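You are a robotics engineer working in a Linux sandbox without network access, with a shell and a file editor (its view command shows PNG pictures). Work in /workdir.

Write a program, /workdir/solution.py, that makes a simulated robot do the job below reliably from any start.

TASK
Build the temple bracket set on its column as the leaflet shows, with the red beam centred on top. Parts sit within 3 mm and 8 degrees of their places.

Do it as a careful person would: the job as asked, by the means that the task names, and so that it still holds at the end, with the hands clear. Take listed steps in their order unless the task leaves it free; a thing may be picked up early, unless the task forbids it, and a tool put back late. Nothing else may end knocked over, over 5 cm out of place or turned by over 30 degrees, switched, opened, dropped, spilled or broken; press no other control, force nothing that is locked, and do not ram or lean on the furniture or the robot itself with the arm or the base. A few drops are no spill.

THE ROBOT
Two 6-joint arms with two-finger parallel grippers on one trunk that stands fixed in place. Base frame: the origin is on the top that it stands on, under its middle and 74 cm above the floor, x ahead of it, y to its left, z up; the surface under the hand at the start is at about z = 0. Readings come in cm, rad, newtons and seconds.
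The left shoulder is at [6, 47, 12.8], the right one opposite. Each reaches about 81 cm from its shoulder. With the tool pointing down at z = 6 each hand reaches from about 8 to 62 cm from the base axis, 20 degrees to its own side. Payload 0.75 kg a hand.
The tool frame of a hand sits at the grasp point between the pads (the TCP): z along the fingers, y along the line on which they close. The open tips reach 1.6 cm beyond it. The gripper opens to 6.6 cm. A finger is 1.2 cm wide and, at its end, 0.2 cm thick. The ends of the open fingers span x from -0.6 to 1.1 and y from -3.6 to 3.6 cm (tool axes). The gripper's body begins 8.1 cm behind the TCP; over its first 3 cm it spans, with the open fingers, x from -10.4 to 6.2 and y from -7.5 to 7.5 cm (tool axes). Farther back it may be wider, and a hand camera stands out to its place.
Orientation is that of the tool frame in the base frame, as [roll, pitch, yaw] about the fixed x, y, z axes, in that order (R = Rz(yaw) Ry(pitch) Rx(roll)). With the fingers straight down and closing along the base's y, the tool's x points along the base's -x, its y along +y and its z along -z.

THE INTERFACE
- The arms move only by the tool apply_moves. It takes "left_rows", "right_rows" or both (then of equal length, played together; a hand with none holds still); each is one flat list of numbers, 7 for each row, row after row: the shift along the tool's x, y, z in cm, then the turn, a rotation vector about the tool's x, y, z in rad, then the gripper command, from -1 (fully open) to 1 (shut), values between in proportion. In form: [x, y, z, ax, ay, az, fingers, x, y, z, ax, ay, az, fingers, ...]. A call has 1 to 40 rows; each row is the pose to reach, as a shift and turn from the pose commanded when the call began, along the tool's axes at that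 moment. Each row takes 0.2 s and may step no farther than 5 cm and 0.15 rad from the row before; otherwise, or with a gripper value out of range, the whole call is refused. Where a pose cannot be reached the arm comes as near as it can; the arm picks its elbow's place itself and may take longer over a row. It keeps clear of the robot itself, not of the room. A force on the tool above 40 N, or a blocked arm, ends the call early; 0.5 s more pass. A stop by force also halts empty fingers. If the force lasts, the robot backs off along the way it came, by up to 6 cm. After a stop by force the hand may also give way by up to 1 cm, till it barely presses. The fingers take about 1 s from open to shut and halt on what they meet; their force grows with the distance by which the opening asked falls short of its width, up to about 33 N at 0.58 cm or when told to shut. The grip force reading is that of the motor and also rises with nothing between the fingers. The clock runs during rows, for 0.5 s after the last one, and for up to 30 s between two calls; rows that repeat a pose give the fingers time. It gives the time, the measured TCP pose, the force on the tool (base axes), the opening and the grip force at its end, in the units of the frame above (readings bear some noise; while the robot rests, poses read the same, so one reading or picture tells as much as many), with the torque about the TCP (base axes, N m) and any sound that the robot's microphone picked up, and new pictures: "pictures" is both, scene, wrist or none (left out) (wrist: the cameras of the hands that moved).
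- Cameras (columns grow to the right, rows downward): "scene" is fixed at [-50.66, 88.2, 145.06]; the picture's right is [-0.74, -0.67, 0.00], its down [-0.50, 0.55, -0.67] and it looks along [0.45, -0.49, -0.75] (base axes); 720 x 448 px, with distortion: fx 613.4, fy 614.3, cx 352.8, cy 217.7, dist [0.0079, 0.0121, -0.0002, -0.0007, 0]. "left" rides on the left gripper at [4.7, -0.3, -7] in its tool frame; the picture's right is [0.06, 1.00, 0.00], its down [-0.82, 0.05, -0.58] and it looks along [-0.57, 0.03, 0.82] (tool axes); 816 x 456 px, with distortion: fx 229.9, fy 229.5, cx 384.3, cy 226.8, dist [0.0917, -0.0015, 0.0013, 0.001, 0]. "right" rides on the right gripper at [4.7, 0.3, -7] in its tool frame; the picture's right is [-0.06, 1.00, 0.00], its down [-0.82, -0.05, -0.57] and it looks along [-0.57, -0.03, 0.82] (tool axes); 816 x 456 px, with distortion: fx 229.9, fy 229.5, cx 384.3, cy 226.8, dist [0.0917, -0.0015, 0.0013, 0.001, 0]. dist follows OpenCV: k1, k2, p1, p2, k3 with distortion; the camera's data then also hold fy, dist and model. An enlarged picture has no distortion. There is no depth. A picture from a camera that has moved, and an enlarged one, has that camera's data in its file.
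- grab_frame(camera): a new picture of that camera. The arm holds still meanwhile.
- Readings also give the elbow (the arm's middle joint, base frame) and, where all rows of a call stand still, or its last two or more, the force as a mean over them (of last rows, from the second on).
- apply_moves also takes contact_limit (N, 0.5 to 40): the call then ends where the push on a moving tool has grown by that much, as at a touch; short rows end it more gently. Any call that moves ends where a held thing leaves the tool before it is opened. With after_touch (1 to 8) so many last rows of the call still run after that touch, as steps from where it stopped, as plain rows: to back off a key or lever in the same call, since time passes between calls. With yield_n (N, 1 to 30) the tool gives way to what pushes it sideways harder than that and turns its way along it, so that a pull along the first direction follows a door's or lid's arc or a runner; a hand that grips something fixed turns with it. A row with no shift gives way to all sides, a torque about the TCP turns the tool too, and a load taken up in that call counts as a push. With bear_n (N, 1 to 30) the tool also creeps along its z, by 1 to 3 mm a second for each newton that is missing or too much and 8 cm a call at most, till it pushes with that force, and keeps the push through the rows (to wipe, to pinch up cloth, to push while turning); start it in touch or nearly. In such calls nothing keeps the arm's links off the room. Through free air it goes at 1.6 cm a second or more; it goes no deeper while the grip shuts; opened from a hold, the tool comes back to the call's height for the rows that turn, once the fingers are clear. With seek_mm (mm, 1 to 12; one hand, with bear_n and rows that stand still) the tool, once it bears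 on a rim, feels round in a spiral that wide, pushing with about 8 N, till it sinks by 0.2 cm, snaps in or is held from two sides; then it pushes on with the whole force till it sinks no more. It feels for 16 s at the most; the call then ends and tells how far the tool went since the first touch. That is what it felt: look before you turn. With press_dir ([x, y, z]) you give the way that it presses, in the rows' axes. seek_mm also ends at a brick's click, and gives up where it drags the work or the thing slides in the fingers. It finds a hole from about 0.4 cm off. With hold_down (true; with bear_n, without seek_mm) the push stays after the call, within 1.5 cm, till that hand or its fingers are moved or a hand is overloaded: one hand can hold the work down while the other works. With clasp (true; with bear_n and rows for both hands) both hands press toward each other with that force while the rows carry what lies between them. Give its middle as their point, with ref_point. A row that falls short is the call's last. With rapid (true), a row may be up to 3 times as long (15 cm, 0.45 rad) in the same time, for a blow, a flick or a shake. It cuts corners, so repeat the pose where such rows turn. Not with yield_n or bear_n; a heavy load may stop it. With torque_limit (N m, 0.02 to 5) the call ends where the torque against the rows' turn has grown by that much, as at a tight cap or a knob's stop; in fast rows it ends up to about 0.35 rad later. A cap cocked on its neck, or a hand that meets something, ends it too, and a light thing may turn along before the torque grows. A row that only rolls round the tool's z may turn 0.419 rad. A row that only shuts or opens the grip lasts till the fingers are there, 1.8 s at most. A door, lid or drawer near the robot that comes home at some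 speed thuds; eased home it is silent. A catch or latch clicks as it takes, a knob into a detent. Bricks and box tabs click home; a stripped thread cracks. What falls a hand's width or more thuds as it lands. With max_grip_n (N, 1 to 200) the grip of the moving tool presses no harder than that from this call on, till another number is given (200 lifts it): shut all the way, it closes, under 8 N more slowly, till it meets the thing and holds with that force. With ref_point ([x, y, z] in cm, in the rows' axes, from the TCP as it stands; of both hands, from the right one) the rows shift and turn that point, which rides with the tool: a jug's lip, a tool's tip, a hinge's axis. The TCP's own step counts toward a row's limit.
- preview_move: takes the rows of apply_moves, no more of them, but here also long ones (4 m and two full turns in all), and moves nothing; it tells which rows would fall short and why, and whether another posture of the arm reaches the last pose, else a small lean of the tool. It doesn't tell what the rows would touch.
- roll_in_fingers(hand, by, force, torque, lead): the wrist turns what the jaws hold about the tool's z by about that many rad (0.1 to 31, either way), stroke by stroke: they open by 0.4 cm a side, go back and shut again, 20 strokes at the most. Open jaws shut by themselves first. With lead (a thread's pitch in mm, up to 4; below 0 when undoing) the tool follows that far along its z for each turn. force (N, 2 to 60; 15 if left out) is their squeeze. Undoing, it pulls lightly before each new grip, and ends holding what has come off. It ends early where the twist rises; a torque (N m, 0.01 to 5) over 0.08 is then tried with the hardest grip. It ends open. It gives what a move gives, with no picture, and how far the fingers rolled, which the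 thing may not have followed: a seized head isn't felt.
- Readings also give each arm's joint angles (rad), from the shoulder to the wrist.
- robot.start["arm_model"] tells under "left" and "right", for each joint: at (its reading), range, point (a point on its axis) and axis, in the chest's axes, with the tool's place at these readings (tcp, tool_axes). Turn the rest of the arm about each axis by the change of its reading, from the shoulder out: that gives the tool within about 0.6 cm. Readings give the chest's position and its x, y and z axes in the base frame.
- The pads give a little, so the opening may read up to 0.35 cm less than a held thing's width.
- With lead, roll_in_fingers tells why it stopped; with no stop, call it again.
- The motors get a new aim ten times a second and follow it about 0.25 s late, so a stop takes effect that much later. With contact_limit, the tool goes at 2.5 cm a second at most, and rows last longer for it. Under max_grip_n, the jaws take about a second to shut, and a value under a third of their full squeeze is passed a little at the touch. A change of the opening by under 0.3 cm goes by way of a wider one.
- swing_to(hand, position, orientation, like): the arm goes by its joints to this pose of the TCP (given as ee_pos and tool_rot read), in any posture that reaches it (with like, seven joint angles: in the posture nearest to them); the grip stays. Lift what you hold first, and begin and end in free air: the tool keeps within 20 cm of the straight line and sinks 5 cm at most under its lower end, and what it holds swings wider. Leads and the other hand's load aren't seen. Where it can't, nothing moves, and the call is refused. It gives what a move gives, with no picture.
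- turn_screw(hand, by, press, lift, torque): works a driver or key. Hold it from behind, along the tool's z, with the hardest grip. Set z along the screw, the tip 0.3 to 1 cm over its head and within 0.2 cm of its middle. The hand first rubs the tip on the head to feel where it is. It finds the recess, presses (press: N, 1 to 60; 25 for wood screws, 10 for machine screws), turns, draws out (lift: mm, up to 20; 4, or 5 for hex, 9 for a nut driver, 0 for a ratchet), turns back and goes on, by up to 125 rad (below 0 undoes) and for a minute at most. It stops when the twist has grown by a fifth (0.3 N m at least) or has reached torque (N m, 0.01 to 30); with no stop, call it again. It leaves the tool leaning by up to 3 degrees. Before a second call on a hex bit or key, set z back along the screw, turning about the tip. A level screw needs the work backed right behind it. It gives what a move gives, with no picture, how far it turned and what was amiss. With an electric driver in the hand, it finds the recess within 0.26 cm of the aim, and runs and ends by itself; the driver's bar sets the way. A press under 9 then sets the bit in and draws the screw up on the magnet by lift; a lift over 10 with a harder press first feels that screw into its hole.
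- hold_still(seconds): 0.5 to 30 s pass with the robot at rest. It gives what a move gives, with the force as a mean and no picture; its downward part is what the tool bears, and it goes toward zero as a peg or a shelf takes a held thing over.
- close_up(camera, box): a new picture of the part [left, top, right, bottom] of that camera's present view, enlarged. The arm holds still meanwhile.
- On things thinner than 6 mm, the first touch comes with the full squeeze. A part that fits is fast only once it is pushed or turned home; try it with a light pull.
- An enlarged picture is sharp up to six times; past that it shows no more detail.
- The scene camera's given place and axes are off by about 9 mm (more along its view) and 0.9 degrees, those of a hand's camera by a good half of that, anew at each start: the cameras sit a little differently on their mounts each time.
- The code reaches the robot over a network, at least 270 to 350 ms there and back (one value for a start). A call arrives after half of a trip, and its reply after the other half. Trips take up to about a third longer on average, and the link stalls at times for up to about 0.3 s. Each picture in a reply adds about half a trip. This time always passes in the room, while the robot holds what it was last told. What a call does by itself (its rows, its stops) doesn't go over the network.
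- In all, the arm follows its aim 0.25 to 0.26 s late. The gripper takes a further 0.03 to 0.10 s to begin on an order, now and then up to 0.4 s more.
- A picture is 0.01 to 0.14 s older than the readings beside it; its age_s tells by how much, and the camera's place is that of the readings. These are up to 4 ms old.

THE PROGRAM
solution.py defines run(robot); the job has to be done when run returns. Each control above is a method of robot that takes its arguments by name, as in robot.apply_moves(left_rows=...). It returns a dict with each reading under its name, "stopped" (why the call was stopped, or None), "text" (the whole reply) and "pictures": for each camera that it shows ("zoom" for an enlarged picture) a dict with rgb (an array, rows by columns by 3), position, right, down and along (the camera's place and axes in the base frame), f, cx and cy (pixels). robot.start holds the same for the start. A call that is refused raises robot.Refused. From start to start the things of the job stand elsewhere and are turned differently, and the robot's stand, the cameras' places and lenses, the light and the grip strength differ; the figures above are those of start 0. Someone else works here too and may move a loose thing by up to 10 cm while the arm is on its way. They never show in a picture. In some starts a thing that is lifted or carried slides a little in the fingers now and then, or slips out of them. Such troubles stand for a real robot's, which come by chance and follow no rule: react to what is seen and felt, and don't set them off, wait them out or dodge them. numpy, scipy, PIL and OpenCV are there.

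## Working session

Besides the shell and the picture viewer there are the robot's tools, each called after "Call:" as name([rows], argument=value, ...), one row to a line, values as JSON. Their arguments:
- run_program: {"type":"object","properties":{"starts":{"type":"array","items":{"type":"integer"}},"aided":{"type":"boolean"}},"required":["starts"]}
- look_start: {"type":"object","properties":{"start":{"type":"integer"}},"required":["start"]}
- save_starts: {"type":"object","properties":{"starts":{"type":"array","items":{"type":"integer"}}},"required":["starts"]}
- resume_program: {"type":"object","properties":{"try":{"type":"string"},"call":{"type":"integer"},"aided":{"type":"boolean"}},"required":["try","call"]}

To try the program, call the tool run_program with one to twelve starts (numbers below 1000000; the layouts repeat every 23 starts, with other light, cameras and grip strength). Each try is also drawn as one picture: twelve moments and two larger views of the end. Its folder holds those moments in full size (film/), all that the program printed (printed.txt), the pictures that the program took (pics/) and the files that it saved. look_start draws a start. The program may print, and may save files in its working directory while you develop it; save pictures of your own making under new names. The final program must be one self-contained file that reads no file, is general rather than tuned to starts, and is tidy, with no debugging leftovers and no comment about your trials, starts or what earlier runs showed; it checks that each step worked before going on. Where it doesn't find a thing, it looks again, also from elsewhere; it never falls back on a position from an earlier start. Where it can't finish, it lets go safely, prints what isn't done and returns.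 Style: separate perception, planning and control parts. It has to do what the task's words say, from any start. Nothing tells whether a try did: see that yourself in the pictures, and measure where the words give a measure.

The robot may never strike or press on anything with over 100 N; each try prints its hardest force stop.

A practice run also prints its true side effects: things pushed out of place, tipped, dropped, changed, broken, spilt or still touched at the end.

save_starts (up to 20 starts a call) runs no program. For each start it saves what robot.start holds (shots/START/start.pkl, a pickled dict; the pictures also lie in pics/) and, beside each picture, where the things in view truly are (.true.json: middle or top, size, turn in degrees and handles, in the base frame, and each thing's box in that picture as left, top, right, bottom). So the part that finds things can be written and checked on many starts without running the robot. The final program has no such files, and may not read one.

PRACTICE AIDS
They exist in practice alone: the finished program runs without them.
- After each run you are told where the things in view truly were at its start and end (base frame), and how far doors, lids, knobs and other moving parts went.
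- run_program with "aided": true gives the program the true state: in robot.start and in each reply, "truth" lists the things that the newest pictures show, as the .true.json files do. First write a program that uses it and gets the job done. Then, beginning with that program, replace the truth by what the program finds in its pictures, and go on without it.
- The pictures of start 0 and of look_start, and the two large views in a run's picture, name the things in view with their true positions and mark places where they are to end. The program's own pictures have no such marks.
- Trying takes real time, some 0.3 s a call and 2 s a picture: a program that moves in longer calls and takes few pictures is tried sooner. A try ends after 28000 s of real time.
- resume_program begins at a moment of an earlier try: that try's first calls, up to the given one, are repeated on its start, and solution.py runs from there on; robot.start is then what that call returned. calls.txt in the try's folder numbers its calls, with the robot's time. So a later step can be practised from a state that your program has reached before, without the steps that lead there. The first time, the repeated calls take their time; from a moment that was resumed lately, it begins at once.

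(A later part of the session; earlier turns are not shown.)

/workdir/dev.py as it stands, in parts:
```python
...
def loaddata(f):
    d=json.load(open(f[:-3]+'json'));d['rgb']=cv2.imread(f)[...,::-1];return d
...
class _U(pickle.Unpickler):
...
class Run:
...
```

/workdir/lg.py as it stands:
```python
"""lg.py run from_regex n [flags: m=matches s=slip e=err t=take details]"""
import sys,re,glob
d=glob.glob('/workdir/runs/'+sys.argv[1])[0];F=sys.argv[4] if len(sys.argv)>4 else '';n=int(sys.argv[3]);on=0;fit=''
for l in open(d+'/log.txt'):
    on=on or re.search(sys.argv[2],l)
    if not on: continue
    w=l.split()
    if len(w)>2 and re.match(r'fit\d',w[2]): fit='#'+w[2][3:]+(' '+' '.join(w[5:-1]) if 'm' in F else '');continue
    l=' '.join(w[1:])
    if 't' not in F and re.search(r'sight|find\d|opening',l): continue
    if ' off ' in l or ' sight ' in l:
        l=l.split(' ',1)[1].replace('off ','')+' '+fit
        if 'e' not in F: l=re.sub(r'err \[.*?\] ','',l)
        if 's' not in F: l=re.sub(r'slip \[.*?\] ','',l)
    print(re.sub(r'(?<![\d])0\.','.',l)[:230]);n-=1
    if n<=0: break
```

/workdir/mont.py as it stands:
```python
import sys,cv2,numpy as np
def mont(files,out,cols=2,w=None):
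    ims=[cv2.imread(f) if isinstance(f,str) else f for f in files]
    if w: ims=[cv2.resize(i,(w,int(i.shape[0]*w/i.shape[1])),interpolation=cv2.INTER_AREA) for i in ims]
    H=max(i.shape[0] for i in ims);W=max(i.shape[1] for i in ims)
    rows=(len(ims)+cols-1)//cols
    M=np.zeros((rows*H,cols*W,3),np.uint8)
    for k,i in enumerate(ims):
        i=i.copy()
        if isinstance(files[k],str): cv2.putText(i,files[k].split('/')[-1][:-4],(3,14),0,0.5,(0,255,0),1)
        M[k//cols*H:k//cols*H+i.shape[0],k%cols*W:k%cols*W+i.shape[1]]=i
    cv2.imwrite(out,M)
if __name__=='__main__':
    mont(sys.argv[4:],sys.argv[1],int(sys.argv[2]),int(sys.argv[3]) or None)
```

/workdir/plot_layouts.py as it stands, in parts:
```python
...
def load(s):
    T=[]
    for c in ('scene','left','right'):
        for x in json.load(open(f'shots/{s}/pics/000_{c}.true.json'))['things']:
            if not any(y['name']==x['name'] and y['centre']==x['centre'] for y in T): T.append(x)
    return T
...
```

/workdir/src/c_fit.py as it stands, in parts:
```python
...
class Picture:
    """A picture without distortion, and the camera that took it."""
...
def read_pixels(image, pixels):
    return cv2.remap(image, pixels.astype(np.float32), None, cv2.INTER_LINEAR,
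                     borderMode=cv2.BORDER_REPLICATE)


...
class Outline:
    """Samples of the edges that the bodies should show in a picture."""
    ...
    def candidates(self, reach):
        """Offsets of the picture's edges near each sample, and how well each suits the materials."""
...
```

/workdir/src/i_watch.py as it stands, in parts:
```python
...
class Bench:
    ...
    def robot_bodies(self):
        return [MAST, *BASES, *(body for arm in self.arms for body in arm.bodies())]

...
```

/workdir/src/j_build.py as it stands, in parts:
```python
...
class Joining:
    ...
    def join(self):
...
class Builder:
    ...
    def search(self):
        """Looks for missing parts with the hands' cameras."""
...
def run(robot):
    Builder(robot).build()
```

Call:
run_program(starts=[0,19,13,5])

```text
start 0: the program ran to its end; ended at 971 s after 774 calls; force stops 0; side effects: none; picture: runs/024_start0/film.png
truly, at the start (base frame, cm): stone-footed column middle [30.9, -8.9, 4.5], turned -11.0 degrees; large bearing block middle [41.6, 7.4, 1.8], turned -155.0 degrees; short reddish arm middle [41.6, 19.6, 1.6], turned -95.0 degrees; short black arm middle [16.6, 24.0, 1.6], turned 62.0 degrees; long reddish arm middle [47.0, 24.4, 1.6], turned 96.0 degrees; long black arm middle [33.5, 23.7, 1.6], turned -102.0 degrees; small bearing block middle [49.1, -1.9, 1.2], turned -76.0 degrees; small bearing block middle [44.4, -40.7, 1.2], turned -117.0 degrees; small bearing block middle [23.5, -40.2, 1.2], turned 33.0 degrees; small bearing block middle [37.0, -31.5, 1.2], turned -53.0 degrees; small bearing block middle [13.6, -21.9, 1.2], turned -175.0 degrees; small bearing block middle [15.2, -16.3, 1.2], turned -87.0 degrees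; small bearing block middle [42.9, -25.4, 1.2], turned -112.0 degrees; eave beam middle [49.8, -46.2, 1.2], turned 2.0 degrees; leaflet middle [63.7, -13.5, 13.3], turned -89.0 degrees; leaf halo middle [39.8, 40.2, 6.6], turned 0.0 degrees
truly, at the end (base frame, cm): stone-footed column middle [30.9, -8.9, 4.5], turned -11.0 degrees; large bearing block middle [30.9, -9.0, 9.6], turned 79.0 degrees; short reddish arm middle [30.9, -9.0, 11.4], turned 169.0 degrees; short black arm middle [30.9, -9.0, 11.4], turned -101.0 degrees; long reddish arm middle [30.9, -9.0, 15.3], turned 169.0 degrees; long black arm middle [30.9, -9.0, 15.3], turned 79.0 degrees; small bearing block middle [39.7, -10.7, 17.4], turned 169.0 degrees; small bearing block middle [25.7, -8.1, 13.5], turned -11.0 degrees; small bearing block middle [22.0, -7.3, 17.4], turned 169.0 degrees; small bearing block middle [36.1, -10.0, 13.5], turned -11.0 degrees; small bearing block middle [30.9, -9.0, 17.4], turned -11.0 degrees; small bearing block middle [29.9, -14.2, 13.6], turned -101.0 degrees; small bearing block middle [31.9, -3.8, 13.6], turned -101.0 degrees; eave beam middle [31.0, -9.1, 18.8], turned 169.0 degrees; plain panel middle [39.8, 44.8, 6.5], turned 0.0 degrees; leaf halo middle [39.8, 40.2, 6.6], turned 0.0 degrees
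Setback: the small block does not show under the hand
Setback: the small block is not where it was
Setback: the red beam is not where it was
Setback: the red beam is not where it was

start 19: the program ran to its end; ended at 1056 s after 889 calls; force stops 0; side effects: none; picture: runs/024_start19/film.png
truly, at the start (base frame, cm): stone-footed column middle [37.7, -17.3, 4.5], turned 81.0 degrees; large bearing block middle [21.4, 30.7, 1.8], turned -2.0 degrees; short reddish arm middle [28.5, 0.1, 1.6], turned -94.0 degrees; short black arm middle [15.6, 6.0, 1.6], turned -110.0 degrees; long reddish arm middle [42.4, 24.1, 1.6], turned -81.0 degrees; long black arm middle [49.5, 11.2, 1.6], turned 83.0 degrees; small bearing block middle [29.6, -34.0, 1.2], turned -70.0 degrees; small bearing block middle [43.9, -3.5, 1.2], turned -177.0 degrees; small bearing block middle [18.2, -15.0, 1.2], turned -102.0 degrees; small bearing block middle [21.1, -53.4, 1.2], turned 132.0 degrees; small bearing block middle [24.3, -11.1, 1.2], turned 13.0 degrees; small bearing block middle [26.7, -18.4, 1.2], turned 42.0 degrees; small bearing block middle [43.4, -30.3, 1.2], turned -72.0 degrees; eave beam middle [49.2, -27.1, 1.2], turned 83.0 degrees; lattice panel middle [39.8, 49.2, 6.5], turned 0.0 degrees; plain panel middle [39.8, 44.7, 6.5], turned 0.0 degrees
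truly, at the end (base frame, cm): stone-footed column middle [37.7, -17.3, 4.5], turned 81.0 degrees; large bearing block middle [37.7, -17.3, 9.6], turned 80.0 degrees; short reddish arm middle [37.7, -17.3, 11.4], turned 81.0 degrees; short black arm middle [37.7, -17.3, 11.4], turned -10.0 degrees; long reddish arm middle [37.8, -17.3, 15.3], turned -99.0 degrees; long black arm middle [37.8, -17.3, 15.3], turned 169.0 degrees; small bearing block middle [36.9, -22.6, 13.5], turned -100.0 degrees; small bearing block middle [39.2, -8.3, 17.4], turned -99.0 degrees; small bearing block middle [37.7, -17.2, 17.4], turned -99.0 degrees; small bearing block middle [36.4, -26.2, 17.4], turned 81.0 degrees; small bearing block middle [38.6, -12.1, 13.5], turned 80.0 degrees; small bearing block middle [32.5, -16.3, 13.6], turned 169.0 degrees; small bearing block middle [42.9, -18.2, 13.6], turned -10.0 degrees; eave beam middle [37.7, -17.2, 18.8], turned 81.0 degrees; plain panel middle [39.8, 44.7, 6.5], turned 0.0 degrees; lattice panel middle [39.8, 49.2, 6.5], turned 0.0 degrees
Setback: the large block does not show under the hand
Setback: the small block is not where it was

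start 13: the program ran to its end; ended at 1002 s after 823 calls; force stops 0; side effects: none; picture: runs/024_start13/film.png
truly, at the start (base frame, cm): stone-footed column middle [18.1, -8.0, 4.5], turned -27.0 degrees; large bearing block middle [14.7, 7.6, 1.8], turned 6.0 degrees; short reddish arm middle [28.8, 11.7, 1.6], turned -61.0 degrees; short black arm middle [9.7, 22.2, 1.6], turned 175.0 degrees; long reddish arm middle [48.5, 21.6, 1.6], turned 121.0 degrees; long black arm middle [34.0, -12.8, 1.6], turned 102.0 degrees; small bearing block middle [34.4, -41.3, 1.2], turned -31.0 degrees; small bearing block middle [46.9, -20.4, 1.2], turned -71.0 degrees; small bearing block middle [26.9, -38.0, 1.2], turned 6.0 degrees; small bearing block middle [32.0, -55.6, 1.2], turned -30.0 degrees; small bearing block middle [25.3, -24.0, 1.2], turned 70.0 degrees; small bearing block middle [32.3, -31.1, 1.2], turned -144.0 degrees; small bearing block middle [43.0, -10.9, 1.2], turned 43.0 degrees; eave beam middle [43.7, -47.9, 1.2], turned 107.0 degrees; arch panel middle [39.8, 48.6, 6.5], turned 0.0 degrees; lattice panel middle [39.8, 44.2, 6.5], turned 0.0 degrees
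truly, at the end (base frame, cm): stone-footed column middle [18.1, -8.0, 4.5], turned -27.0 degrees; large bearing block middle [18.1, -8.0, 9.6], turned -27.0 degrees; short reddish arm middle [18.0, -8.0, 11.4], turned -27.0 degrees; short black arm middle [18.1, -8.1, 11.4], turned 63.0 degrees; long reddish arm middle [18.1, -8.0, 15.3], turned -27.0 degrees; long black arm middle [18.1, -8.1, 15.3], turned -117.0 degrees; small bearing block middle [22.7, -10.4, 13.5], turned -27.0 degrees; small bearing block middle [18.1, -8.1, 17.4], turned -27.0 degrees; small bearing block middle [10.1, -4.0, 17.4], turned -27.0 degrees; small bearing block middle [26.1, -12.1, 17.4], turned -27.0 degrees; small bearing block middle [15.7, -12.8, 13.6], turned 63.0 degrees; small bearing block middle [13.3, -5.6, 13.5], turned 153.0 degrees; small bearing block middle [20.5, -3.3, 13.6], turned 63.0 degrees; eave beam middle [18.2, -8.1, 18.8], turned 153.0 degrees; arch panel middle [39.8, 48.6, 6.5], turned 0.0 degrees; lattice panel middle [39.8, 44.2, 6.5], turned 0.0 degrees
Setback: the small block is not where it was

start 5: the program ran to its end; ended at 721 s after 261 calls; force stops 0; side effects: none; picture: runs/024_start5/film.png
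truly, at the start (base frame, cm): stone-footed column middle [35.3, -10.7, 4.5], turned -102.0 degrees; large bearing block middle [21.5, -16.5, 1.8], turned 21.0 degrees; short reddish arm middle [13.5, 19.8, 1.6], turned 145.0 degrees; short black arm middle [26.1, 7.9, 1.6], turned 50.0 degrees; long reddish arm middle [34.7, 22.5, 1.6], turned -90.0 degrees; long black arm middle [42.1, 17.0, 1.6], turned -107.0 degrees; small bearing block middle [13.5, -12.1, 1.2], turned 29.0 degrees; small bearing block middle [20.3, -8.7, 1.2], turned -89.0 degrees; small bearing block middle [38.2, -22.0, 1.2], turned -90.0 degrees; small bearing block middle [30.4, -40.8, 1.2], turned 15.0 degrees; small bearing block middle [38.3, -37.9, 1.2], turned 123.0 degrees; small bearing block middle [24.8, -43.2, 1.2], turned 58.0 degrees; small bearing block middle [49.8, -36.4, 1.2], turned -162.0 degrees; eave beam middle [47.3, -11.9, 1.2], turned 98.0 degrees; lattice panel middle [39.8, 49.2, 6.5], turned 0.0 degrees; plain panel middle [39.8, 44.8, 6.5], turned 0.0 degrees
truly, at the end (base frame, cm): stone-footed column middle [35.3, -10.7, 4.5], turned -102.0 degrees; large bearing block middle [34.3, -20.4, 2.6], turned -43.0 degrees; short reddish arm middle [13.5, 19.8, 1.6], turned 145.0 degrees; short black arm middle [26.1, 7.9, 1.6], turned 50.0 degrees; long reddish arm middle [34.7, 22.5, 1.6], turned -90.0 degrees; long black arm middle [42.1, 17.0, 1.6], turned -107.0 degrees; small bearing block middle [13.5, -12.1, 1.2], turned 29.0 degrees; small bearing block middle [20.3, -8.7, 1.2], turned -89.0 degrees; small bearing block middle [39.9, -22.6, 1.2], turned -114.0 degrees; small bearing block middle [30.4, -40.8, 1.2], turned 15.0 degrees; small bearing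 block middle [38.3, -37.9, 1.2], turned 123.0 degrees; small bearing block middle [24.8, -43.2, 1.2], turned 58.0 degrees; small bearing block middle [49.8, -36.4, 1.2], turned -162.0 degrees; eave beam middle [47.3, -11.9, 1.2], turned 98.0 degrees; plain panel middle [39.8, 44.8, 6.5], turned 0.0 degrees; lattice panel middle [39.8, 49.2, 6.5], turned 0.0 degrees
Setback: the right arm was stopped: stopped in row 9 (right hand): the held thing left the tool; the commanded pose is now the measured one
Setback: a large block is not to be seen
Setback: a large block is not to be seen
Setback: a large block is not to be seen
Setback: a large block is not to be seen
Setback: a large block is not to be seen
Setback: a large block is not to be seen
Setback: a large block is not to be seen
Setback: a large block is not to be seen
Setback: a large block is not to be seen
Not done: large block, short reddish arm, short black arm, small block, small block, small block, small block, long reddish arm, long black arm, small block, small block, small block, red beam
```

```bash
cd /workdir; cat > st.sh <<'E'
#!/bin/bash
# compact story of runs
for d in runs/$1*; do echo "== $d"; grep -E "SETBACK|INSERT|SETDOWN|HANDOVER|ANCHOR|END|DIP|REFUSED|Error" $d/log.txt | awk '{ if($3=="INSERT") printf " | %s%s", $4, substr($5,1,1); else if($3=="DIP") printf "%s", ($5=="True"?"+":"-"); else if($3=="SETDOWN") printf " sd"; else if($3=="ANCHOR") printf " anch"; else {$1=""; printf "\n  %s", substr($0,1,130)} } END {print ""}' | uniq -f1 -c | sed 's/^ *1 //'; done
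E
chmod +x st.sh; ./st.sh 024
```

```text
== runs/024_start0
 | 1l+ | 2l+ | 3l++
   c194 SETBACK the small block does not show under the hand
   c196 SETBACK the small block is not where it was | 4r+ | 5r+ | 6r+ | 7r+ sd | 8r+ | 9l++ | 10r+ | 11r+ | 12r+
   c714 SETBACK the red beam is not where it was
   c716 SETBACK the red beam is not where it was | 13r+
   c774 END cpu 136
== runs/024_start13
 | 1l+ | 2r+ | 3l++
   c158 SETBACK the small block is not where it was | 4r+ | 5r+ | 6r+ | 7r+ | 8l+ | 9r++ | 10r+ | 11r+ | 12r+ | 13r-+
   c823 END cpu 136
== runs/024_start19

   c23 SETBACK the large block does not show under the hand sd | 1r+ | 2r+ | 3r++ | 4r+
   c282 SETBACK the small block is not where it was | 5r+ | 6r+ | 7r+ sd | 8r+ sd | 9r++ | 10r+ | 11r+ | 12r+ | 13r+
   c889 END cpu 148
== runs/024_start5
 | 1r
   c25 SETBACK the right arm was stopped: stopped in row 9 (right hand): the held thing left the tool; the commanded pose is now the
      9    c52 SETBACK a large block is not to be seen
   c261 END cpu 359
```

```bash
cd /workdir; export OMP_NUM_THREADS=1 OPENBLAS_NUM_THREADS=1; cp -r src bak/6; python3 lg.py 024_start0 "INSERT 9" 42 e | cut -c1-110
```

```text
c509 INSERT 9 left
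[-.34 -.08 5.47|-.3 -7.2 .2] err [.36 .95 -.44|1.3 1.6 .2] #326
[-.37 -.10 3.48|-.5 -6.6 -.1] err [.31 .96 -.47|1.3 1.7 .1] #329
c515 LINEUP 2.50 (0, 0)
[-.30 .17 3.11|.4 -7.2 .0] err [.34 .93 -.46|1.4 1.7 .1] #332
[-.43 -.09 2.77|.0 -7.2 -.2] err [.32 .92 -.51|1.5 1.7 -.0] #335
[-.40 -.07 2.20|-.4 -6.7 -.2] err [.26 .90 -.37|1.1 1.9 -.1] #338
c530 DIP 2.50 True
[-.31 .03 1.52|.0 -7.2 .1] err [.30 .90 -.37|1.3 1.7 .0] #341
[-.35 .05 1.23|-.1 -6.8 .2] err [.26 .90 -.41|1.3 1.8 -.0] #344
[-.38 .04 1.31|.1 -6.8 .1] err [.28 .87 -.44|1.3 1.7 .0] #347
c546 SLID [.17 .05 1.37|1.5 -7.1 .3]
[.11 .09 .74|1.1 -6.8 .4] err [.36 .95 -.43|1.2 1.5 .1] #350
c550 DIP 1.20 True
[-.19 .05 .09|.6 -.4 .2] err [.41 .99 -.51|2.1 1.4 .3] #353
[.01 -.06 .19|-.2 -.3 .0] err [.37 .95 -.45|1.8 1.5 .3] #356
[.02 -.04 -.00|-.0 -.4 .0] err [.34 1.06 -.49|1.7 1.6 .1] #359
c561 INSPECT 9 True [.03 -.02 .00|.0 .0 .0]
c561 TAKE right sb [ 13.6 -21.5 . ] cost 9.8 lean -10 roll 0 at [. . 1.6] spot None
c574 INSERT 10 right
[.06 .09 3.57|-.1 -.5 -.6] err [.18 .32 -.44|-.2 1.5 -4.5] #366
[.03 .04 1.59|.1 -.1 .1] err [.11 .29 -.42|-.2 1.6 -4.3] #369
c580 DELIBERATE (-.3, 0)
c580 LINEUP .60 (-.3, 0)
[-.30 .03 .88|-.1 .8 -.2] err [.16 .25 -.39|-.2 1.5 -4.4] #372
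[-.22 .01 .64|-.1 .6 -.2] err [.17 .25 -.39|-.2 1.5 -4.4] #375
[-.11 .10 .94|-.1 .2 -.3] err [.13 .26 -.24|-.0 1.5 -4.3] #378
c596 LINEUP .60 (0, 0)
[-.01 .04 .81|-.3 .2 -.0] err [.15 .25 -.41|-.2 1.5 -4.3] #381
[-.04 -.05 .21|.2 -.2 .0] err [.12 .25 -.38|-.2 1.5 -4.3] #384
c606 DIP .60 True
[-.03 -.06 .02|-.2 .6 .1] err [.13 .38 -.34|-.2 1.4 -3.9] #387
c611 INSPECT 10 True [-.06 -.10 .00|.0 .0 .1]
c611 TAKE right sb [ 23.4 -40. -. ] cost 10.5 lean 10 roll 0 at [. . 1.6] spot None
c623 INSERT 11 right
[-.25 .01 3.68|-.3 .7 -.4] err [.28 .26 -.49|-1.0 1.2 -3.9] #394
[.00 .07 1.71|-.1 .2 -.5] err [.28 .21 -.38|-.9 1.1 -4.3] #397
c629 DELIBERATE (0, .3)
c629 LINEUP .60 (0, .3)
[-.07 .36 1.01|.2 .5 -.0] err [.26 .18 -.38|-.9 1.2 -4.4] #400
[-.04 .34 .92|.2 .5 -.3] err [.28 .16 -.39|-.9 1.1 -4.3] #403
[-.31 .30 .69|1.0 -.1 .2] err [.45 .09 -.42|-.8 1.6 -4.6] #408
```

```bash
cd /workdir; export OMP_NUM_THREADS=1 OPENBLAS_NUM_THREADS=1; cat > t_blk.py <<'E'
import sys,re,glob
for d in sorted(glob.glob('runs/%s*'%sys.argv[1])):
    L=[l.split(None,2)[2].strip() for l in open(d+'/log.txt') if re.search(r' off |LINEUP|DELIB|DIP|INSERT',l)]
    h=lambda l:re.search(r'off \[(.*?)\|',l).group(1)
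    for i,l in enumerate(L):
        if l.startswith('INSERT'): st=l[7:]
        if l.startswith('DELIB'):
            j=next(k for k in range(i+2,len(L)) if L[k].startswith('LINEUP'));k=next(k for k in range(j,len(L)) if L[k].startswith('DIP'))
            print(d[9:],st[:4],l[11:],'blocked',h(L[j-2]),'| lifted',h(L[j-1]),'| in',h(L[k-1]))
E
python3 t_blk.py 024; grep -B6 -A12 "DIP 1.00 False" runs/024_start13/log.txt | grep -v " fit" | cut -c1-110
```

```text
start0 4 ri (-0.3, 0) blocked -0.05 -0.03 0.39 | lifted -0.11 -0.01 0.73 | in -0.02 -0.01 0.37
start0 5 ri (0, 0.3) blocked 0.11 0.27 0.43 | lifted 0.12 0.30 0.78 | in -0.04 -0.01 0.02
start0 6 ri (0.3, 0) blocked 0.17 -0.06 0.22 | lifted 0.41 -0.03 1.04 | in 0.10 -0.02 0.28
start0 7 ri (-0.3, 0) blocked -0.51 0.08 0.34 | lifted -0.44 -0.06 0.94 | in 0.00 -0.02 0.09
start0 10 r (-0.3, 0) blocked -0.22 0.01 0.64 | lifted -0.11 0.10 0.94 | in -0.04 -0.05 0.21
start0 11 r (0, 0.3) blocked -0.31 0.30 0.69 | lifted 0.01 0.26 0.66 | in 0.05 -0.02 0.18
start0 12 r (0.3, 0) blocked 0.22 -0.01 0.61 | lifted 0.46 0.01 0.89 | in -0.05 0.01 -0.02
start13 4 ri (-0.3, 0) blocked -0.33 -0.02 0.20 | lifted -0.25 0.06 0.91 | in 0.01 -0.01 0.24
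start13 5 ri (0, 0.3) blocked 0.03 0.34 0.41 | lifted 0.09 0.32 0.80 | in -0.01 -0.02 0.17
start13 6 ri (0.3, 0) blocked 0.22 0.01 0.22 | lifted 0.15 -0.02 1.01 | in 0.01 0.03 0.27
start13 7 ri (-0.3, 0) blocked -0.41 0.03 0.40 | lifted -0.32 0.00 0.76 | in 0.00 0.00 0.23
start13 10 r (-0.3, 0) blocked -0.34 0.04 0.66 | lifted -0.31 0.05 1.02 | in -0.00 -0.01 0.19
start13 11 r (0, 0.3) blocked 0.07 0.29 0.62 | lifted -0.15 0.20 0.66 | in 0.06 0.01 0.18
start13 12 r (0.3, 0) blocked 0.44 -0.02 0.36 | lifted 0.30 0.01 0.87 | in 0.05 -0.02 0.08
start19 4 ri (-0.3, 0) blocked -0.24 -0.10 0.28 | lifted -0.27 -0.06 0.91 | in -0.04 -0.01 0.19
start19 5 ri (0, 0.3) blocked -0.13 0.34 0.15 | lifted -0.37 0.37 1.01 | in 0.04 -0.05 0.15
start19 6 ri (0.3, 0) blocked 0.02 -0.06 0.22 | lifted 0.18 -0.08 0.92 | in -0.02 -0.04 0.16
start19 7 ri (-0.3, 0) blocked -0.01 -0.04 0.21 | lifted -0.10 -0.02 0.90 | in 0.06 -0.04 0.05
start19 10 r (-0.3, 0) blocked -0.25 -0.04 0.64 | lifted -0.30 -0.03 0.86 | in 0.00 -0.03 0.13
start19 11 r (0, 0.3) blocked -0.01 0.34 0.56 | lifted -0.20 0.38 0.75 | in -0.02 0.04 0.14
start19 12 r (0.3, 0) blocked 0.08 0.03 0.05 | lifted -0.02 0.14 1.09 | in 0.08 0.06 0.05
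 974.4 c798    off [-0.00 0.17 1.05|0.3 0.1 -0.1] err [-0.15 0.29 -0.31|-1.4 -0.1 6.0] slip [-0.11 0.02 -0.02|
 978.0 c802    off [-0.03 0.23 1.33|-0.1 0.2 -0.1] err [-0.16 0.27 -0.32|-1.4 -0.1 5.9] slip [-0.12 0.02 -0.03
 978.0 c802 DIP 1.00 False
 978.0 c802 LINEUP 1.00 (0, 0)
 984.0 c808    off [-0.04 0.04 1.33|-0.7 -0.0 0.3] err [-0.13 0.28 -0.27|-1.3 -0.3 6.0] slip [-0.13 0.01 0.02|
 986.5 c811    off [-0.04 -0.05 0.46|0.4 0.1 0.3] err [-0.12 0.25 -0.34|-1.4 -0.2 5.8] slip [-0.10 0.01 0.04|0
 986.5 c811 DIP 1.00 True
```

```bash
cd /workdir; export OMP_NUM_THREADS=1 OPENBLAS_NUM_THREADS=1; cat >> dev.py <<'E'
class Replay:
    """robot that hands out the logged pictures"""
    Refused=Refused
    def __init__(s,run,n): s.run,s.n=run,n
    def close_up(s,camera,box):
        s.n+=1;return {'pictures':{'zoom':loaddata(s.run.files[s.n-1])}}
def sight(R,i):
    c,n,b=R.D['sights'][i];bench,a=_U(io.BytesIO(b)).load();bench.robot=Replay(R,n);return c,n,bench,a
def events(R):
    """log lines with the index of the last sight before them"""
    k=-1;out=[]
    for l in open(R.dir+'/log.txt'):
        if '   off [' in l: k+=1
        elif any(w in l for w in('LINEUP','DELIB','DIP','INSERT','INSPECT')): out.append((k,l.split(None,2)[2].strip()))
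    return out
def blocked_cases(R):
    E=events(R)
    for i,(k,l) in enumerate(E):
        if l.startswith('DELIB'):
            j=E[i+2][0];yield 'blocked',j-2,j-1
            j=E[i+3][0];yield 'in',j-1,j
E
cat > t_dist.py <<'E'
from dev import *
ims=[]
for name in ('024_start0','024_start19'):
    R=Run(name)
    for tag,a,b in list(blocked_cases(R))[4:6]+list(blocked_cases(R))[-2:]:
        P=[loaddata(R.files[sight(R,i)[1]+1])['rgb'] for i in (a,b)]
        g=[p.mean(-1) for p in P];im=np.dstack([g[0],g[0],g[1]]);h,w=g[0].shape
        ims.append((255*(im[20:h-60,w//2-210:w//2+210]/255)**.7).astype(np.uint8))
mont(ims,'v/a.png',4,None)
E
python3 t_dist.py
```

```text
(no output)
```

View /workdir/v/a.png

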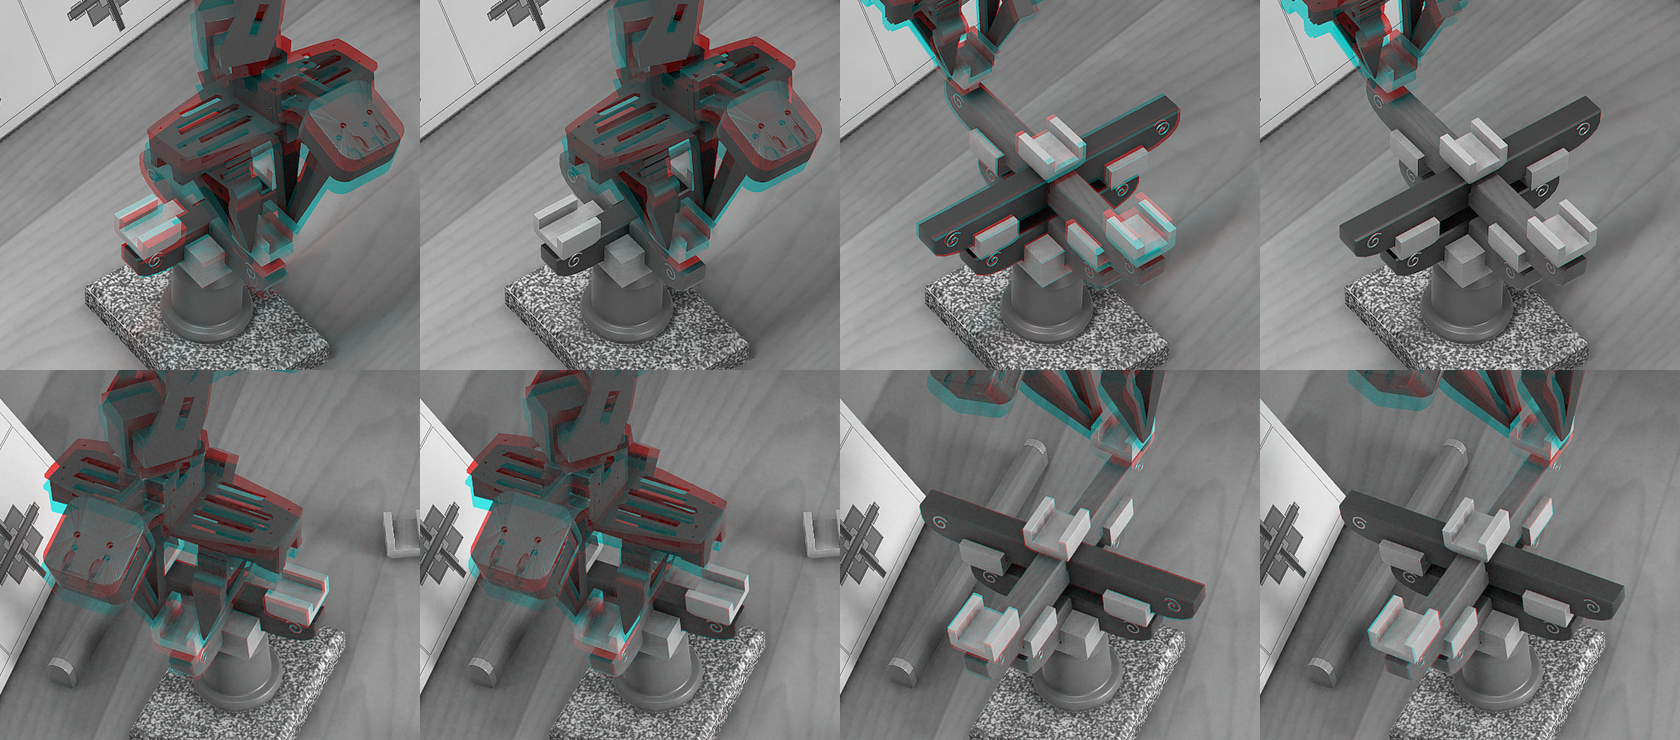

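```bash
cd /workdir; export OMP_NUM_THREADS=1 OPENBLAS_NUM_THREADS=1; cat > t_dist.py <<'E'
from dev import *
def shifts(before,after,bodies,covers):
    outline=Outline(before,bodies,4,covers)
    offsets,weights=outline.candidates(3)
    pixels=outline.pixels[weights.max(1,initial=0)>0.3]
    first,second=(cv2.GaussianBlur(p.rgb,None,2) for p in (before,after))
    change,slope=((values**2).sum(-1) for values in (second-first,np.concatenate(np.gradient(first,axis=(0,1)),axis=-1)))
    ratio=cv2.blur(change,(5,5))/(cv2.blur(slope,(5,5))+1)
    return np.sqrt(read_pixels(ratio,pixels[None])[0])
for name in sorted(glob.glob('runs/024*')):
    R=Run(name[5:]);s=''
    for tag,a,b in blocked_cases(R):
        c,n,bench,args=sight(R,b+1 if 0 else b)
        P=[Picture(loaddata(R.files[sight(R,i)[1]+1]),bench.side_camera) for i in (a,b)]
        v=shifts(*P,bench.built[2:],bench.robot_bodies()+[args[1]])
        s+=' %s n%d %s'%(tag,len(v),np.percentile(v,[30,50,70]).round(1))
        if tag=='in': print(len(bench.built),s);s=''
E
python3 t_dist.py
```

```text
4  blocked n238 [0.8 1.3 1.9] in n233 [0.2 0.3 0.5]
5  blocked n187 [0.8 2.1 2.9] in n188 [0.2 0.3 0.6]
6  blocked n199 [2.1 2.7 3.1] in n197 [0.  0.1 0.2]
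7  blocked n469 [2.8 3.4 4.7] in n466 [0.1 0.1 0.2]
10  blocked n483 [0.1 0.2 0.4] in n474 [0.1 0.1 0.2]
11  blocked n445 [2.  2.7 3.1] in n426 [0.1 0.1 0.2]
12  blocked n698 [1.6 2.1 2.6] in n687 [0.2 0.3 0.4]
4  blocked n253 [1.3 1.7 2.4] in n255 [0.1 0.2 0.3]
5  blocked n237 [1.6 2.8 3.3] in n233 [0.3 0.5 0.8]
6  blocked n136 [1.3 1.8 2.2] in n123 [0.1 0.2 0.3]
7  blocked n497 [2.4 3.  3.7] in n484 [0.1 0.2 0.2]
10  blocked n464 [0.3 0.4 0.6] in n445 [0.1 0.2 0.3]
11  blocked n245 [0.7 1.2 1.9] in n259 [0.1 0.2 0.4]
12  blocked n701 [1.6 2.4 3. ] in n717 [0.1 0.1 0.2]
4  blocked n134 [0.9 1.7 2.8] in n133 [0.1 0.2 0.3]
5  blocked n317 [1.5 2.3 3.4] in n314 [0.1 0.1 0.1]
6  blocked n154 [1.3 2.2 2.5] in n162 [0.4 0.7 1. ]
7  blocked n441 [1.5 2.2 2.6] in n439 [0.1 0.2 0.2]
10  blocked n480 [0.3 0.4 0.6] in n465 [0.1 0.1 0.2]
11  blocked n316 [1.3 1.7 2.1] in n304 [0.2 0.3 0.4]
12  blocked n654 [0.5 0.8 1.2] in n675 [0.3 0.5 0.9]
```

```bash
cd /workdir; cat > t_slips.py <<'E'
import glob,re,sys
for d in sorted(glob.glob('runs/0*')):
    try: L=open(d+'/log.txt').read().split('\n')
    except: continue
    t0=None;n=0;last=''
    for l in L:
        w=l.split()
        if len(w)<3: continue
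        if w[2]=='opening': t0=float(w[0]);n+=1
        if w[2]=='TAKE': last=' '.join(w[2:5]);t0=None
        if w[2] in('INSERT','SETDOWN','LINEUP'): last+=' '+w[2]
        if w[2]=='REPLY' and 'left the' in l: print(d[5:],'grasp#',n+(t0 is None),last[:50],'dt',None if t0 is None else round(float(w[0])-t0,1),re.search(r'row \d+',l).group(0), l[l.index('['):][:60])
    if n: print('   ',d[5:],n,end=';')
E
python3 t_slips.py; cat src/d_find.py src/e_room.py
```

```text
    010_start13 1;    010_start2 4;    011_start13 10;    011_start2 10;012_start0 grasp# 13 TAKE right sb INSERT dt 1.5 row 1 []
    012_start0 14;012_start13 grasp# 3 TAKE left sba INSERT dt 1.2 row 1 []
    012_start13 16;    012_start19 10;012_start20 grasp# 7 TAKE right sb INSERT dt 3.2 row 12 []
012_start20 grasp# 10 TAKE left lba SETDOWN dt 1.2 row 2 []
    012_start20 12;    012_start3 11;    012_start8 3;    015_start20 15;    015_start3 13;    015_start8 19;    017_start0 13;    017_start10 12;    017_start13 14;    017_start15 15;017_start19 grasp# 9 TAKE left lra SETDOWN dt 1.0 row 1 []
017_start19 grasp# 16 TAKE right lba INSERT dt 2.5 row 8 []
    017_start19 16;    017_start3 13;    024_start0 14;    024_start13 13;    024_start19 16;024_start5 grasp# 1 TAKE right lb INSERT dt 2.8 row 9 []
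    024_start5 1;# ======================================================================
# Perception: finding parts on the table
# ======================================================================

CELL = 0.25


def colour_maps(picture):
    """For each pixel, how much it looks like wood, reddish wood, red lacquer and something grey."""
    tint = tint_of(cv2.GaussianBlur(picture.rgb, (0, 0), 1))
    sparse = tint[::4, ::4].reshape(-1, 2)
    grey = sparse[(np.abs(sparse) < (0.25, 0.35)).all(1) & (picture.rgb[::4, ::4, 1].ravel() > 35)]
    if len(grey):
        tint = tint - np.median(grey, axis=0)
    strength, hue = length(tint), np.degrees(np.arctan2(tint[..., 1], tint[..., 0]))
    return {
        WOOD: ramp(strength, 0.11, 0.21) * ramp(hue, 38, 48) * ramp(hue, 110, 95),
        GOLD: ramp(strength, 0.15, 0.3) * ramp(hue, 38, 48) * ramp(hue, 110, 95),
        REDDISH: ramp(strength, 0.1, 0.24) * ramp(hue - 45 * np.minimum(strength, 0.7), -27, -17) * ramp(hue, 48, 38),
        RED: ramp(strength, 0.25, 0.45) * ramp(hue, -20, -10) * ramp(hue, 26, 16),
        ANYTHING: ramp(strength, 0.35, 0.2)}


class TopView:
    """A picture laid flat on a level plane, with the evidence for each material in each cell."""

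    def __init__(self, picture, low, high, height=1.2, covers=()):
        self.low, self.height = np.asarray(low, float), height
        self.eye = picture.camera.pose[:3, 3]
        xs, ys = (np.arange(start, end, CELL) for start, end in zip(low, high))
        self.points = np.stack(np.broadcast_arrays(xs[None], ys[:, None], height), -1)
        pixels = picture.project(self.points)
        self.seen = picture.holds(pixels, 1)
        if covers:
            depth = cast(covers, self.eye, self.points.reshape(-1, 3) - self.eye)[0]
            hidden = (depth < 1).reshape(self.seen.shape).astype(np.uint8)
            self.seen &= cv2.dilate(hidden, np.ones((3, 3))) == 0
        blur = max(0.3 * CELL * picture.focal / length(self.points.mean((0, 1)) - self.eye), 0.3)

        def flat(image):
            return read_pixels(cv2.GaussianBlur(image.astype(np.float32), (0, 0), blur), pixels)

        self.evidence = {material: flat(image) for material, image in colour_maps(picture).items()}
        grey = self.evidence[ANYTHING]
        light = np.log(picture.rgb.mean(-1) + 10)
        self.light = flat(light)
        disc = cv2.getStructuringElement(cv2.MORPH_ELLIPSE, (25, 25))
        plain = cv2.morphologyEx(self.light, cv2.MORPH_OPEN, np.ones((7, 7)))
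        dark = grey * ramp(cv2.morphologyEx(plain, cv2.MORPH_CLOSE, disc) - self.light, 0.08, 0.4)
        self.evidence[BLACK] = cv2.morphologyEx(dark, cv2.MORPH_CLOSE, np.ones((7, 7)))  # bridges glare
        grain = flat(np.abs(cv2.GaussianBlur(light, (0, 0), 0.6) - cv2.GaussianBlur(light, (0, 0), 2)))
        self.grain = cv2.medianBlur(grain, 5) * grey

    def template(self, shape, frame, material, place):
        """The cells that a material of the shape covers when it stands at the place."""
        half = int((length(shape.high[:2]) + shape.high[2] + 2) / CELL)
        image = np.zeros((2 * half + 1, 2 * half + 1), np.uint8)
        for solid in shape.solids:
            rays = carry(frame, solid.corners) + [*place, 0] - self.eye
            flat = self.eye[:2] + rays[:, :2] * (self.height - self.eye[2]) / np.minimum(rays[:, 2:], -1)
            corners = cv2.convexHull((((flat - place) / CELL + half) * 16).astype(np.int32))
            cv2.fillConvexPoly(image, corners, int(solid.material == material), shift=4)
        return image

    def scores(self, kind, frame, place, window):
        """How well the kind, turned as the frame is, explains the evidence around each cell of the window."""
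        inside = self.template(kind.shape, frame, kind.material, place)
        ring = cv2.dilate(inside, np.ones((7, 7))) - inside
        kernel = (inside / (inside.sum() + 1) - 0.8 * ring / (ring.sum() + 1)).astype(np.float32)
        size = len(kernel)
        evidence = np.pad(np.where(self.seen, self.evidence[kind.material], 0.25).astype(np.float32), size // 2)
        rows, columns = window
        return cv2.matchTemplate(evidence[rows.start:rows.stop + size - 1, columns.start:columns.stop + size - 1],
                                 kernel, cv2.TM_CCORR)

    def guesses(self, kind, limit):
        """Scores and poses, best first, at which a part of this kind may lie."""
        best, yaws = np.zeros(self.seen.shape, np.float32), np.zeros(self.seen.shape)
        solid = cv2.blur(self.evidence[kind.material] * self.seen, (5, 5)) > 0.45
        tile = int(max(0.4 * length(self.points.mean((0, 1)) - self.eye), 8) / CELL)
        count = 1 if kind is COLUMN else int(kind.period * max(length(kind.shape.high[:2]), 3.9))
        for top, left in itertools.product(*(range(0, size, tile) for size in best.shape)):
            window = slice(top, min(top + tile, best.shape[0])), slice(left, min(left + tile, best.shape[1]))
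            if not solid[window].any() and kind is not COLUMN:
                continue
            place = self.points[window].mean((0, 1))[:2]
            for yaw in np.arange(count) * kind.period / count:
                scores = self.scores(kind, upright(0, 0, 0, yaw), place, window)
                yaws[window][scores > best[window]] = yaw
                best[window] = np.maximum(best[window], scores)
        peaks = np.argwhere((best == cv2.dilate(best, np.ones((11, 11)))) & (best > 0.25))
        peaks = sorted(map(tuple, peaks), key=lambda cell: -best[cell])[:limit]
        return [(best[cell], upright(*self.points[cell][:2], 0, yaws[cell])) for cell in peaks]


def foot_yaw(picture, column, covers):
    """The direction of the long side of the column's speckled foot, and how clearly it shows."""
    centre = column.pose[:2, 3]
    view = TopView(picture, centre - 12, centre + 12, FOOT[2] - 0.4, covers)
    usable = view.seen & (cv2.erode(view.evidence[ANYTHING], np.ones((5, 5))) > 0.5)
    offsets, grain = view.points[usable][:, :2] - centre, view.grain[usable]
    yaws, scores = np.radians(np.arange(0, 180, 2)), []
    for yaw in yaws:
        beyond = (np.abs(offsets @ rot_z(yaw)[:2, :2]) - FOOT[:2]).max(1)
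        inside, around = grain[beyond < 0], grain[(beyond > 0) & (beyond < 3)]
        inside, around = inside.sum() / (len(inside) + 50), around.sum() / (len(around) + 1)
        scores.append((inside - around) / (inside + around + 1e-6))
    return yaws[np.argmax(scores)], max(scores)


def trim_share(picture, part, maps, covers):
    """The share of a part's pegs, tenon or caps in view that show in their colour."""
    trims = [solid for solid in part.shape.solids if solid.material not in (part.kind.material, STONE)]
    if not trims:
        return 1.0
    eye = picture.camera.pose[:3, 3]
    spots = carry(part.pose, [solid.centre + (0.8 if solid.material == GOLD else 0.1) * UP for solid in trims])
    pixels = picture.project(spots)
    shown = picture.holds(pixels, 2) & (cast([part, *covers], eye, spots - eye)[2] == trims[0].material)
    if not shown.any():
        return 0.7
    image = cv2.dilate(maps[WOOD].astype(np.float32), np.ones((3, 3)))
    return ramp(read_pixels(image, pixels[shown][None]), 0.1, 0.6).mean()


SLIDE = np.array([0.4, 0.4, 0, 0, 0, 0.1])


def trim_shift(picture, part, maps, covers):
    """How far a long part must slide lengthwise for its pegs or caps to show."""
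    shifts = np.arange(-4, 4.1, 0.25)
    shares = [trim_share(picture, Part(part.kind, part.pose @ pose((shift, 0, 0))), maps, covers) for shift in shifts]
    return shifts[np.argmax(uniform_filter1d(shares, 3) + shares - 0.03 * np.abs(shifts))]


def core_points(part):
    half = part.shape.high[0] - 1
    return carry(part.pose, [(x, 0, 1.28) for x in np.linspace(-half, half, int(2 * half) + 2)])


def share_in_view(picture, part, covers):
    eye, points = picture.camera.pose[:3, 3], core_points(part)
    return np.mean(picture.holds(picture.project(points)) & (cast(covers, eye, points - eye)[0] > 1))


def examine(picture, kind, frame, rest, doubt, maps, covers):
    """Refines a guess. Gives its merit, how sure it is and the part; doubt is the camera's likely error."""
    stand = Body(None, frame)
    part = Part(kind, rest, stand)
    freedom = {stand: SLIDE + doubt}
    weight = 1.0
    if kind is COLUMN:
        fit([picture], [part], {stand: 2 * SLIDE + doubt}, covers, 3)
        yaw, clearness = foot_yaw(picture, part, covers)
        stand.local = upright(*stand.local[:2, 3], 0, yaw)
        weight = ramp(clearness, 0, 0.15)
    match = fit([picture], [part], freedom, covers, 3)[part]
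    if kind is not COLUMN and match.border > 0.3 and trim_share(picture, part, maps, covers) < 0.8:
        stand.local = stand.local @ pose((trim_shift(picture, part, maps, covers), 0, 0))
        match = fit([picture], [part], freedom, covers, 3)[part]
    details = ramp(match.folds, -0.1, 0.45) if kind.material == WOOD else trim_share(picture, part, maps, covers)
    weight *= ramp(match.samples, 5, 20) * ramp(share_in_view(picture, part, covers), -1.5, 1)
    eye = picture.camera.pose[:3, 3]
    ray = carry(stand.pose, 1.5 * UP) - eye
    stand.local = upright(*(eye + ray * (1.5 - eye[2]) / ray[2])[:2], 0, yaw_of(stand.pose))
    part.attach(None)
    merit = match.border + (match.folds if kind.material == WOOD else 0.3 * details)
    return merit, weight * details * match.border, part


def identify(picture, kind, frame, *setting):
    """The part that best explains a guess, standing or fallen over, and how sure it is."""
    def best(turns, falls):
        return max((examine(picture, kind, frame @ upright(0, 0, 0, turn), resting(kind.shape, rot(fall)), *setting)
                    for turn in turns for fall in falls), key=lambda option: option[0])

    merit, sureness, part = best((0, np.pi / 2) if kind is SMALL_BLOCK else (0,), [(0, 0, 0)])
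    if kind.falls and 0.15 < sureness < 0.95:
        other = best(np.arange(0, 6, np.pi / 4 if kind.material == WOOD else np.pi), kind.falls)
        if other[0] > merit + 0.05:
            merit, sureness, part = other
    return part, sureness


def overlap(first, second):
    return second.shape.distance(carry(inverse(second.pose), core_points(first)), 1).min() < 0.4


def find_parts(picture, kinds, low, high, doubt=0.0, covers=(), hints=()):
    """Parts of the given kinds that may lie in a stretch of the table, each with how sure it is.
    Glare can hide a part's colour, so the places of the hints are examined in any case."""
    view = TopView(picture, low, high, covers=covers)
    maps = colour_maps(picture)
    found = {}
    for kind in kinds:
        guesses = view.guesses(kind, 12 if kind is SMALL_BLOCK else 4)
        guesses += [(1, upright(*hint.middle[:2], 0, yaw_of(hint.pose)) @ pose((0, aside, 0)))
                    for hint in hints if hint.kind is kind for aside in (0, -1, 1, -2, 2)]
        for score, frame in guesses:
            if not any(sureness > 0.9 and overlap(Part(kind, frame), other) for other, sureness in found.items()):
                part, sureness = identify(picture, kind, frame, doubt, maps, covers)
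                found[part] = sureness * ramp(score, 0, 0.35)
    return found


def distinct(found, least):
    """The surest of the found parts that do not overlap each other."""
    kept = []
    for part in sorted(found, key=found.get, reverse=True):
        if found[part] > least and not any(overlap(part, other) for other in kept):
            kept.append(part)
    return kept


# ======================================================================
# Perception: the room
# ======================================================================

LEAFLET_WIDTH = 42


def block(xs, ys, zs):
    return Shape([Solid(cuboid(xs, ys, zs))])


CLUTTER = block((22, 70), (3, 80), (0, 13))


def line_contrast(picture, axis, levels, span, slant):
    """For level lines across an axis at several slants: the step in colour over each, all along it."""
    slants = np.radians(np.arange(-slant, slant + 0.1, 0.5))
    along = np.arange(*span, 1.0)
    image = np.log(cv2.GaussianBlur(picture.rgb, (0, 0), 0.8) + 10)
    steps = []
    for slant in slants:
        level = levels[:, None] + np.tan(slant) * (along - along.mean())
        points = np.stack(np.broadcast_arrays(*(level, along)[::1 - 2 * axis], 0.0), -1)
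        beyond, before = (picture.project(points + shift * np.eye(3)[axis]) for shift in (0.5, -0.5))
        steps.append((read_pixels(image, beyond) - read_pixels(image, before)) * picture.holds(beyond)[..., None])
    return slants, along, np.array(steps)


def find_wall(picture, axis, nearest, farthest, span):
    """The first wall between two levels of an axis. If none shows, it is taken to be at the nearest."""
    outward = np.sign(farthest - nearest)
    levels = np.arange(nearest, farthest, outward * CELL)
    slants, along, steps = line_contrast(picture, axis, levels, span, 2.5)
    scores = np.quantile(length(median_filter(steps, (1, 1, 11, 1))), 0.4, axis=-1)
    best = scores.max(0)
    clear = (best == maximum_filter1d(best, 13)) & (best > max(0.6 * best.max(), 0.06))
    first = np.argmax(clear)
    slant = slants[scores[:, first].argmax()] * clear.any()
    foot = (levels[first], along.mean())[::1 - 2 * axis]
    facing = np.arctan2(outward * axis, outward * (1 - axis)) + (2 * axis - 1) * slant
    return Body(block((0, 30), (-150, 150), (-1, 150)), upright(*foot, 0, facing))


def find_leaflet(picture):
    """The leaflet's stand, from the bright edge at its foot."""
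    levels = np.arange(44, 66, CELL)
    slants, along, steps = line_contrast(picture, 0, levels, (-70, 40), 7)
    scores = uniform_filter1d(np.clip(steps.min(-1), 0, 0.7), LEAFLET_WIDTH, mode="constant")
    slant, level, middle = np.unravel_index(scores.argmax(), scores.shape)
    x = levels[level] + np.tan(slants[slant]) * (along[middle] - along.mean())
    half = LEAFLET_WIDTH / 2 + 1
    stand = [(back, y, z) for back, z in [(0, 0), (16, 26.5), (19.5, 0)] for y in (-half, half)]
    return Body(Shape([Solid(stand)]), upright(x, along[middle] - 0.5, 0, -slants[slant]))
```

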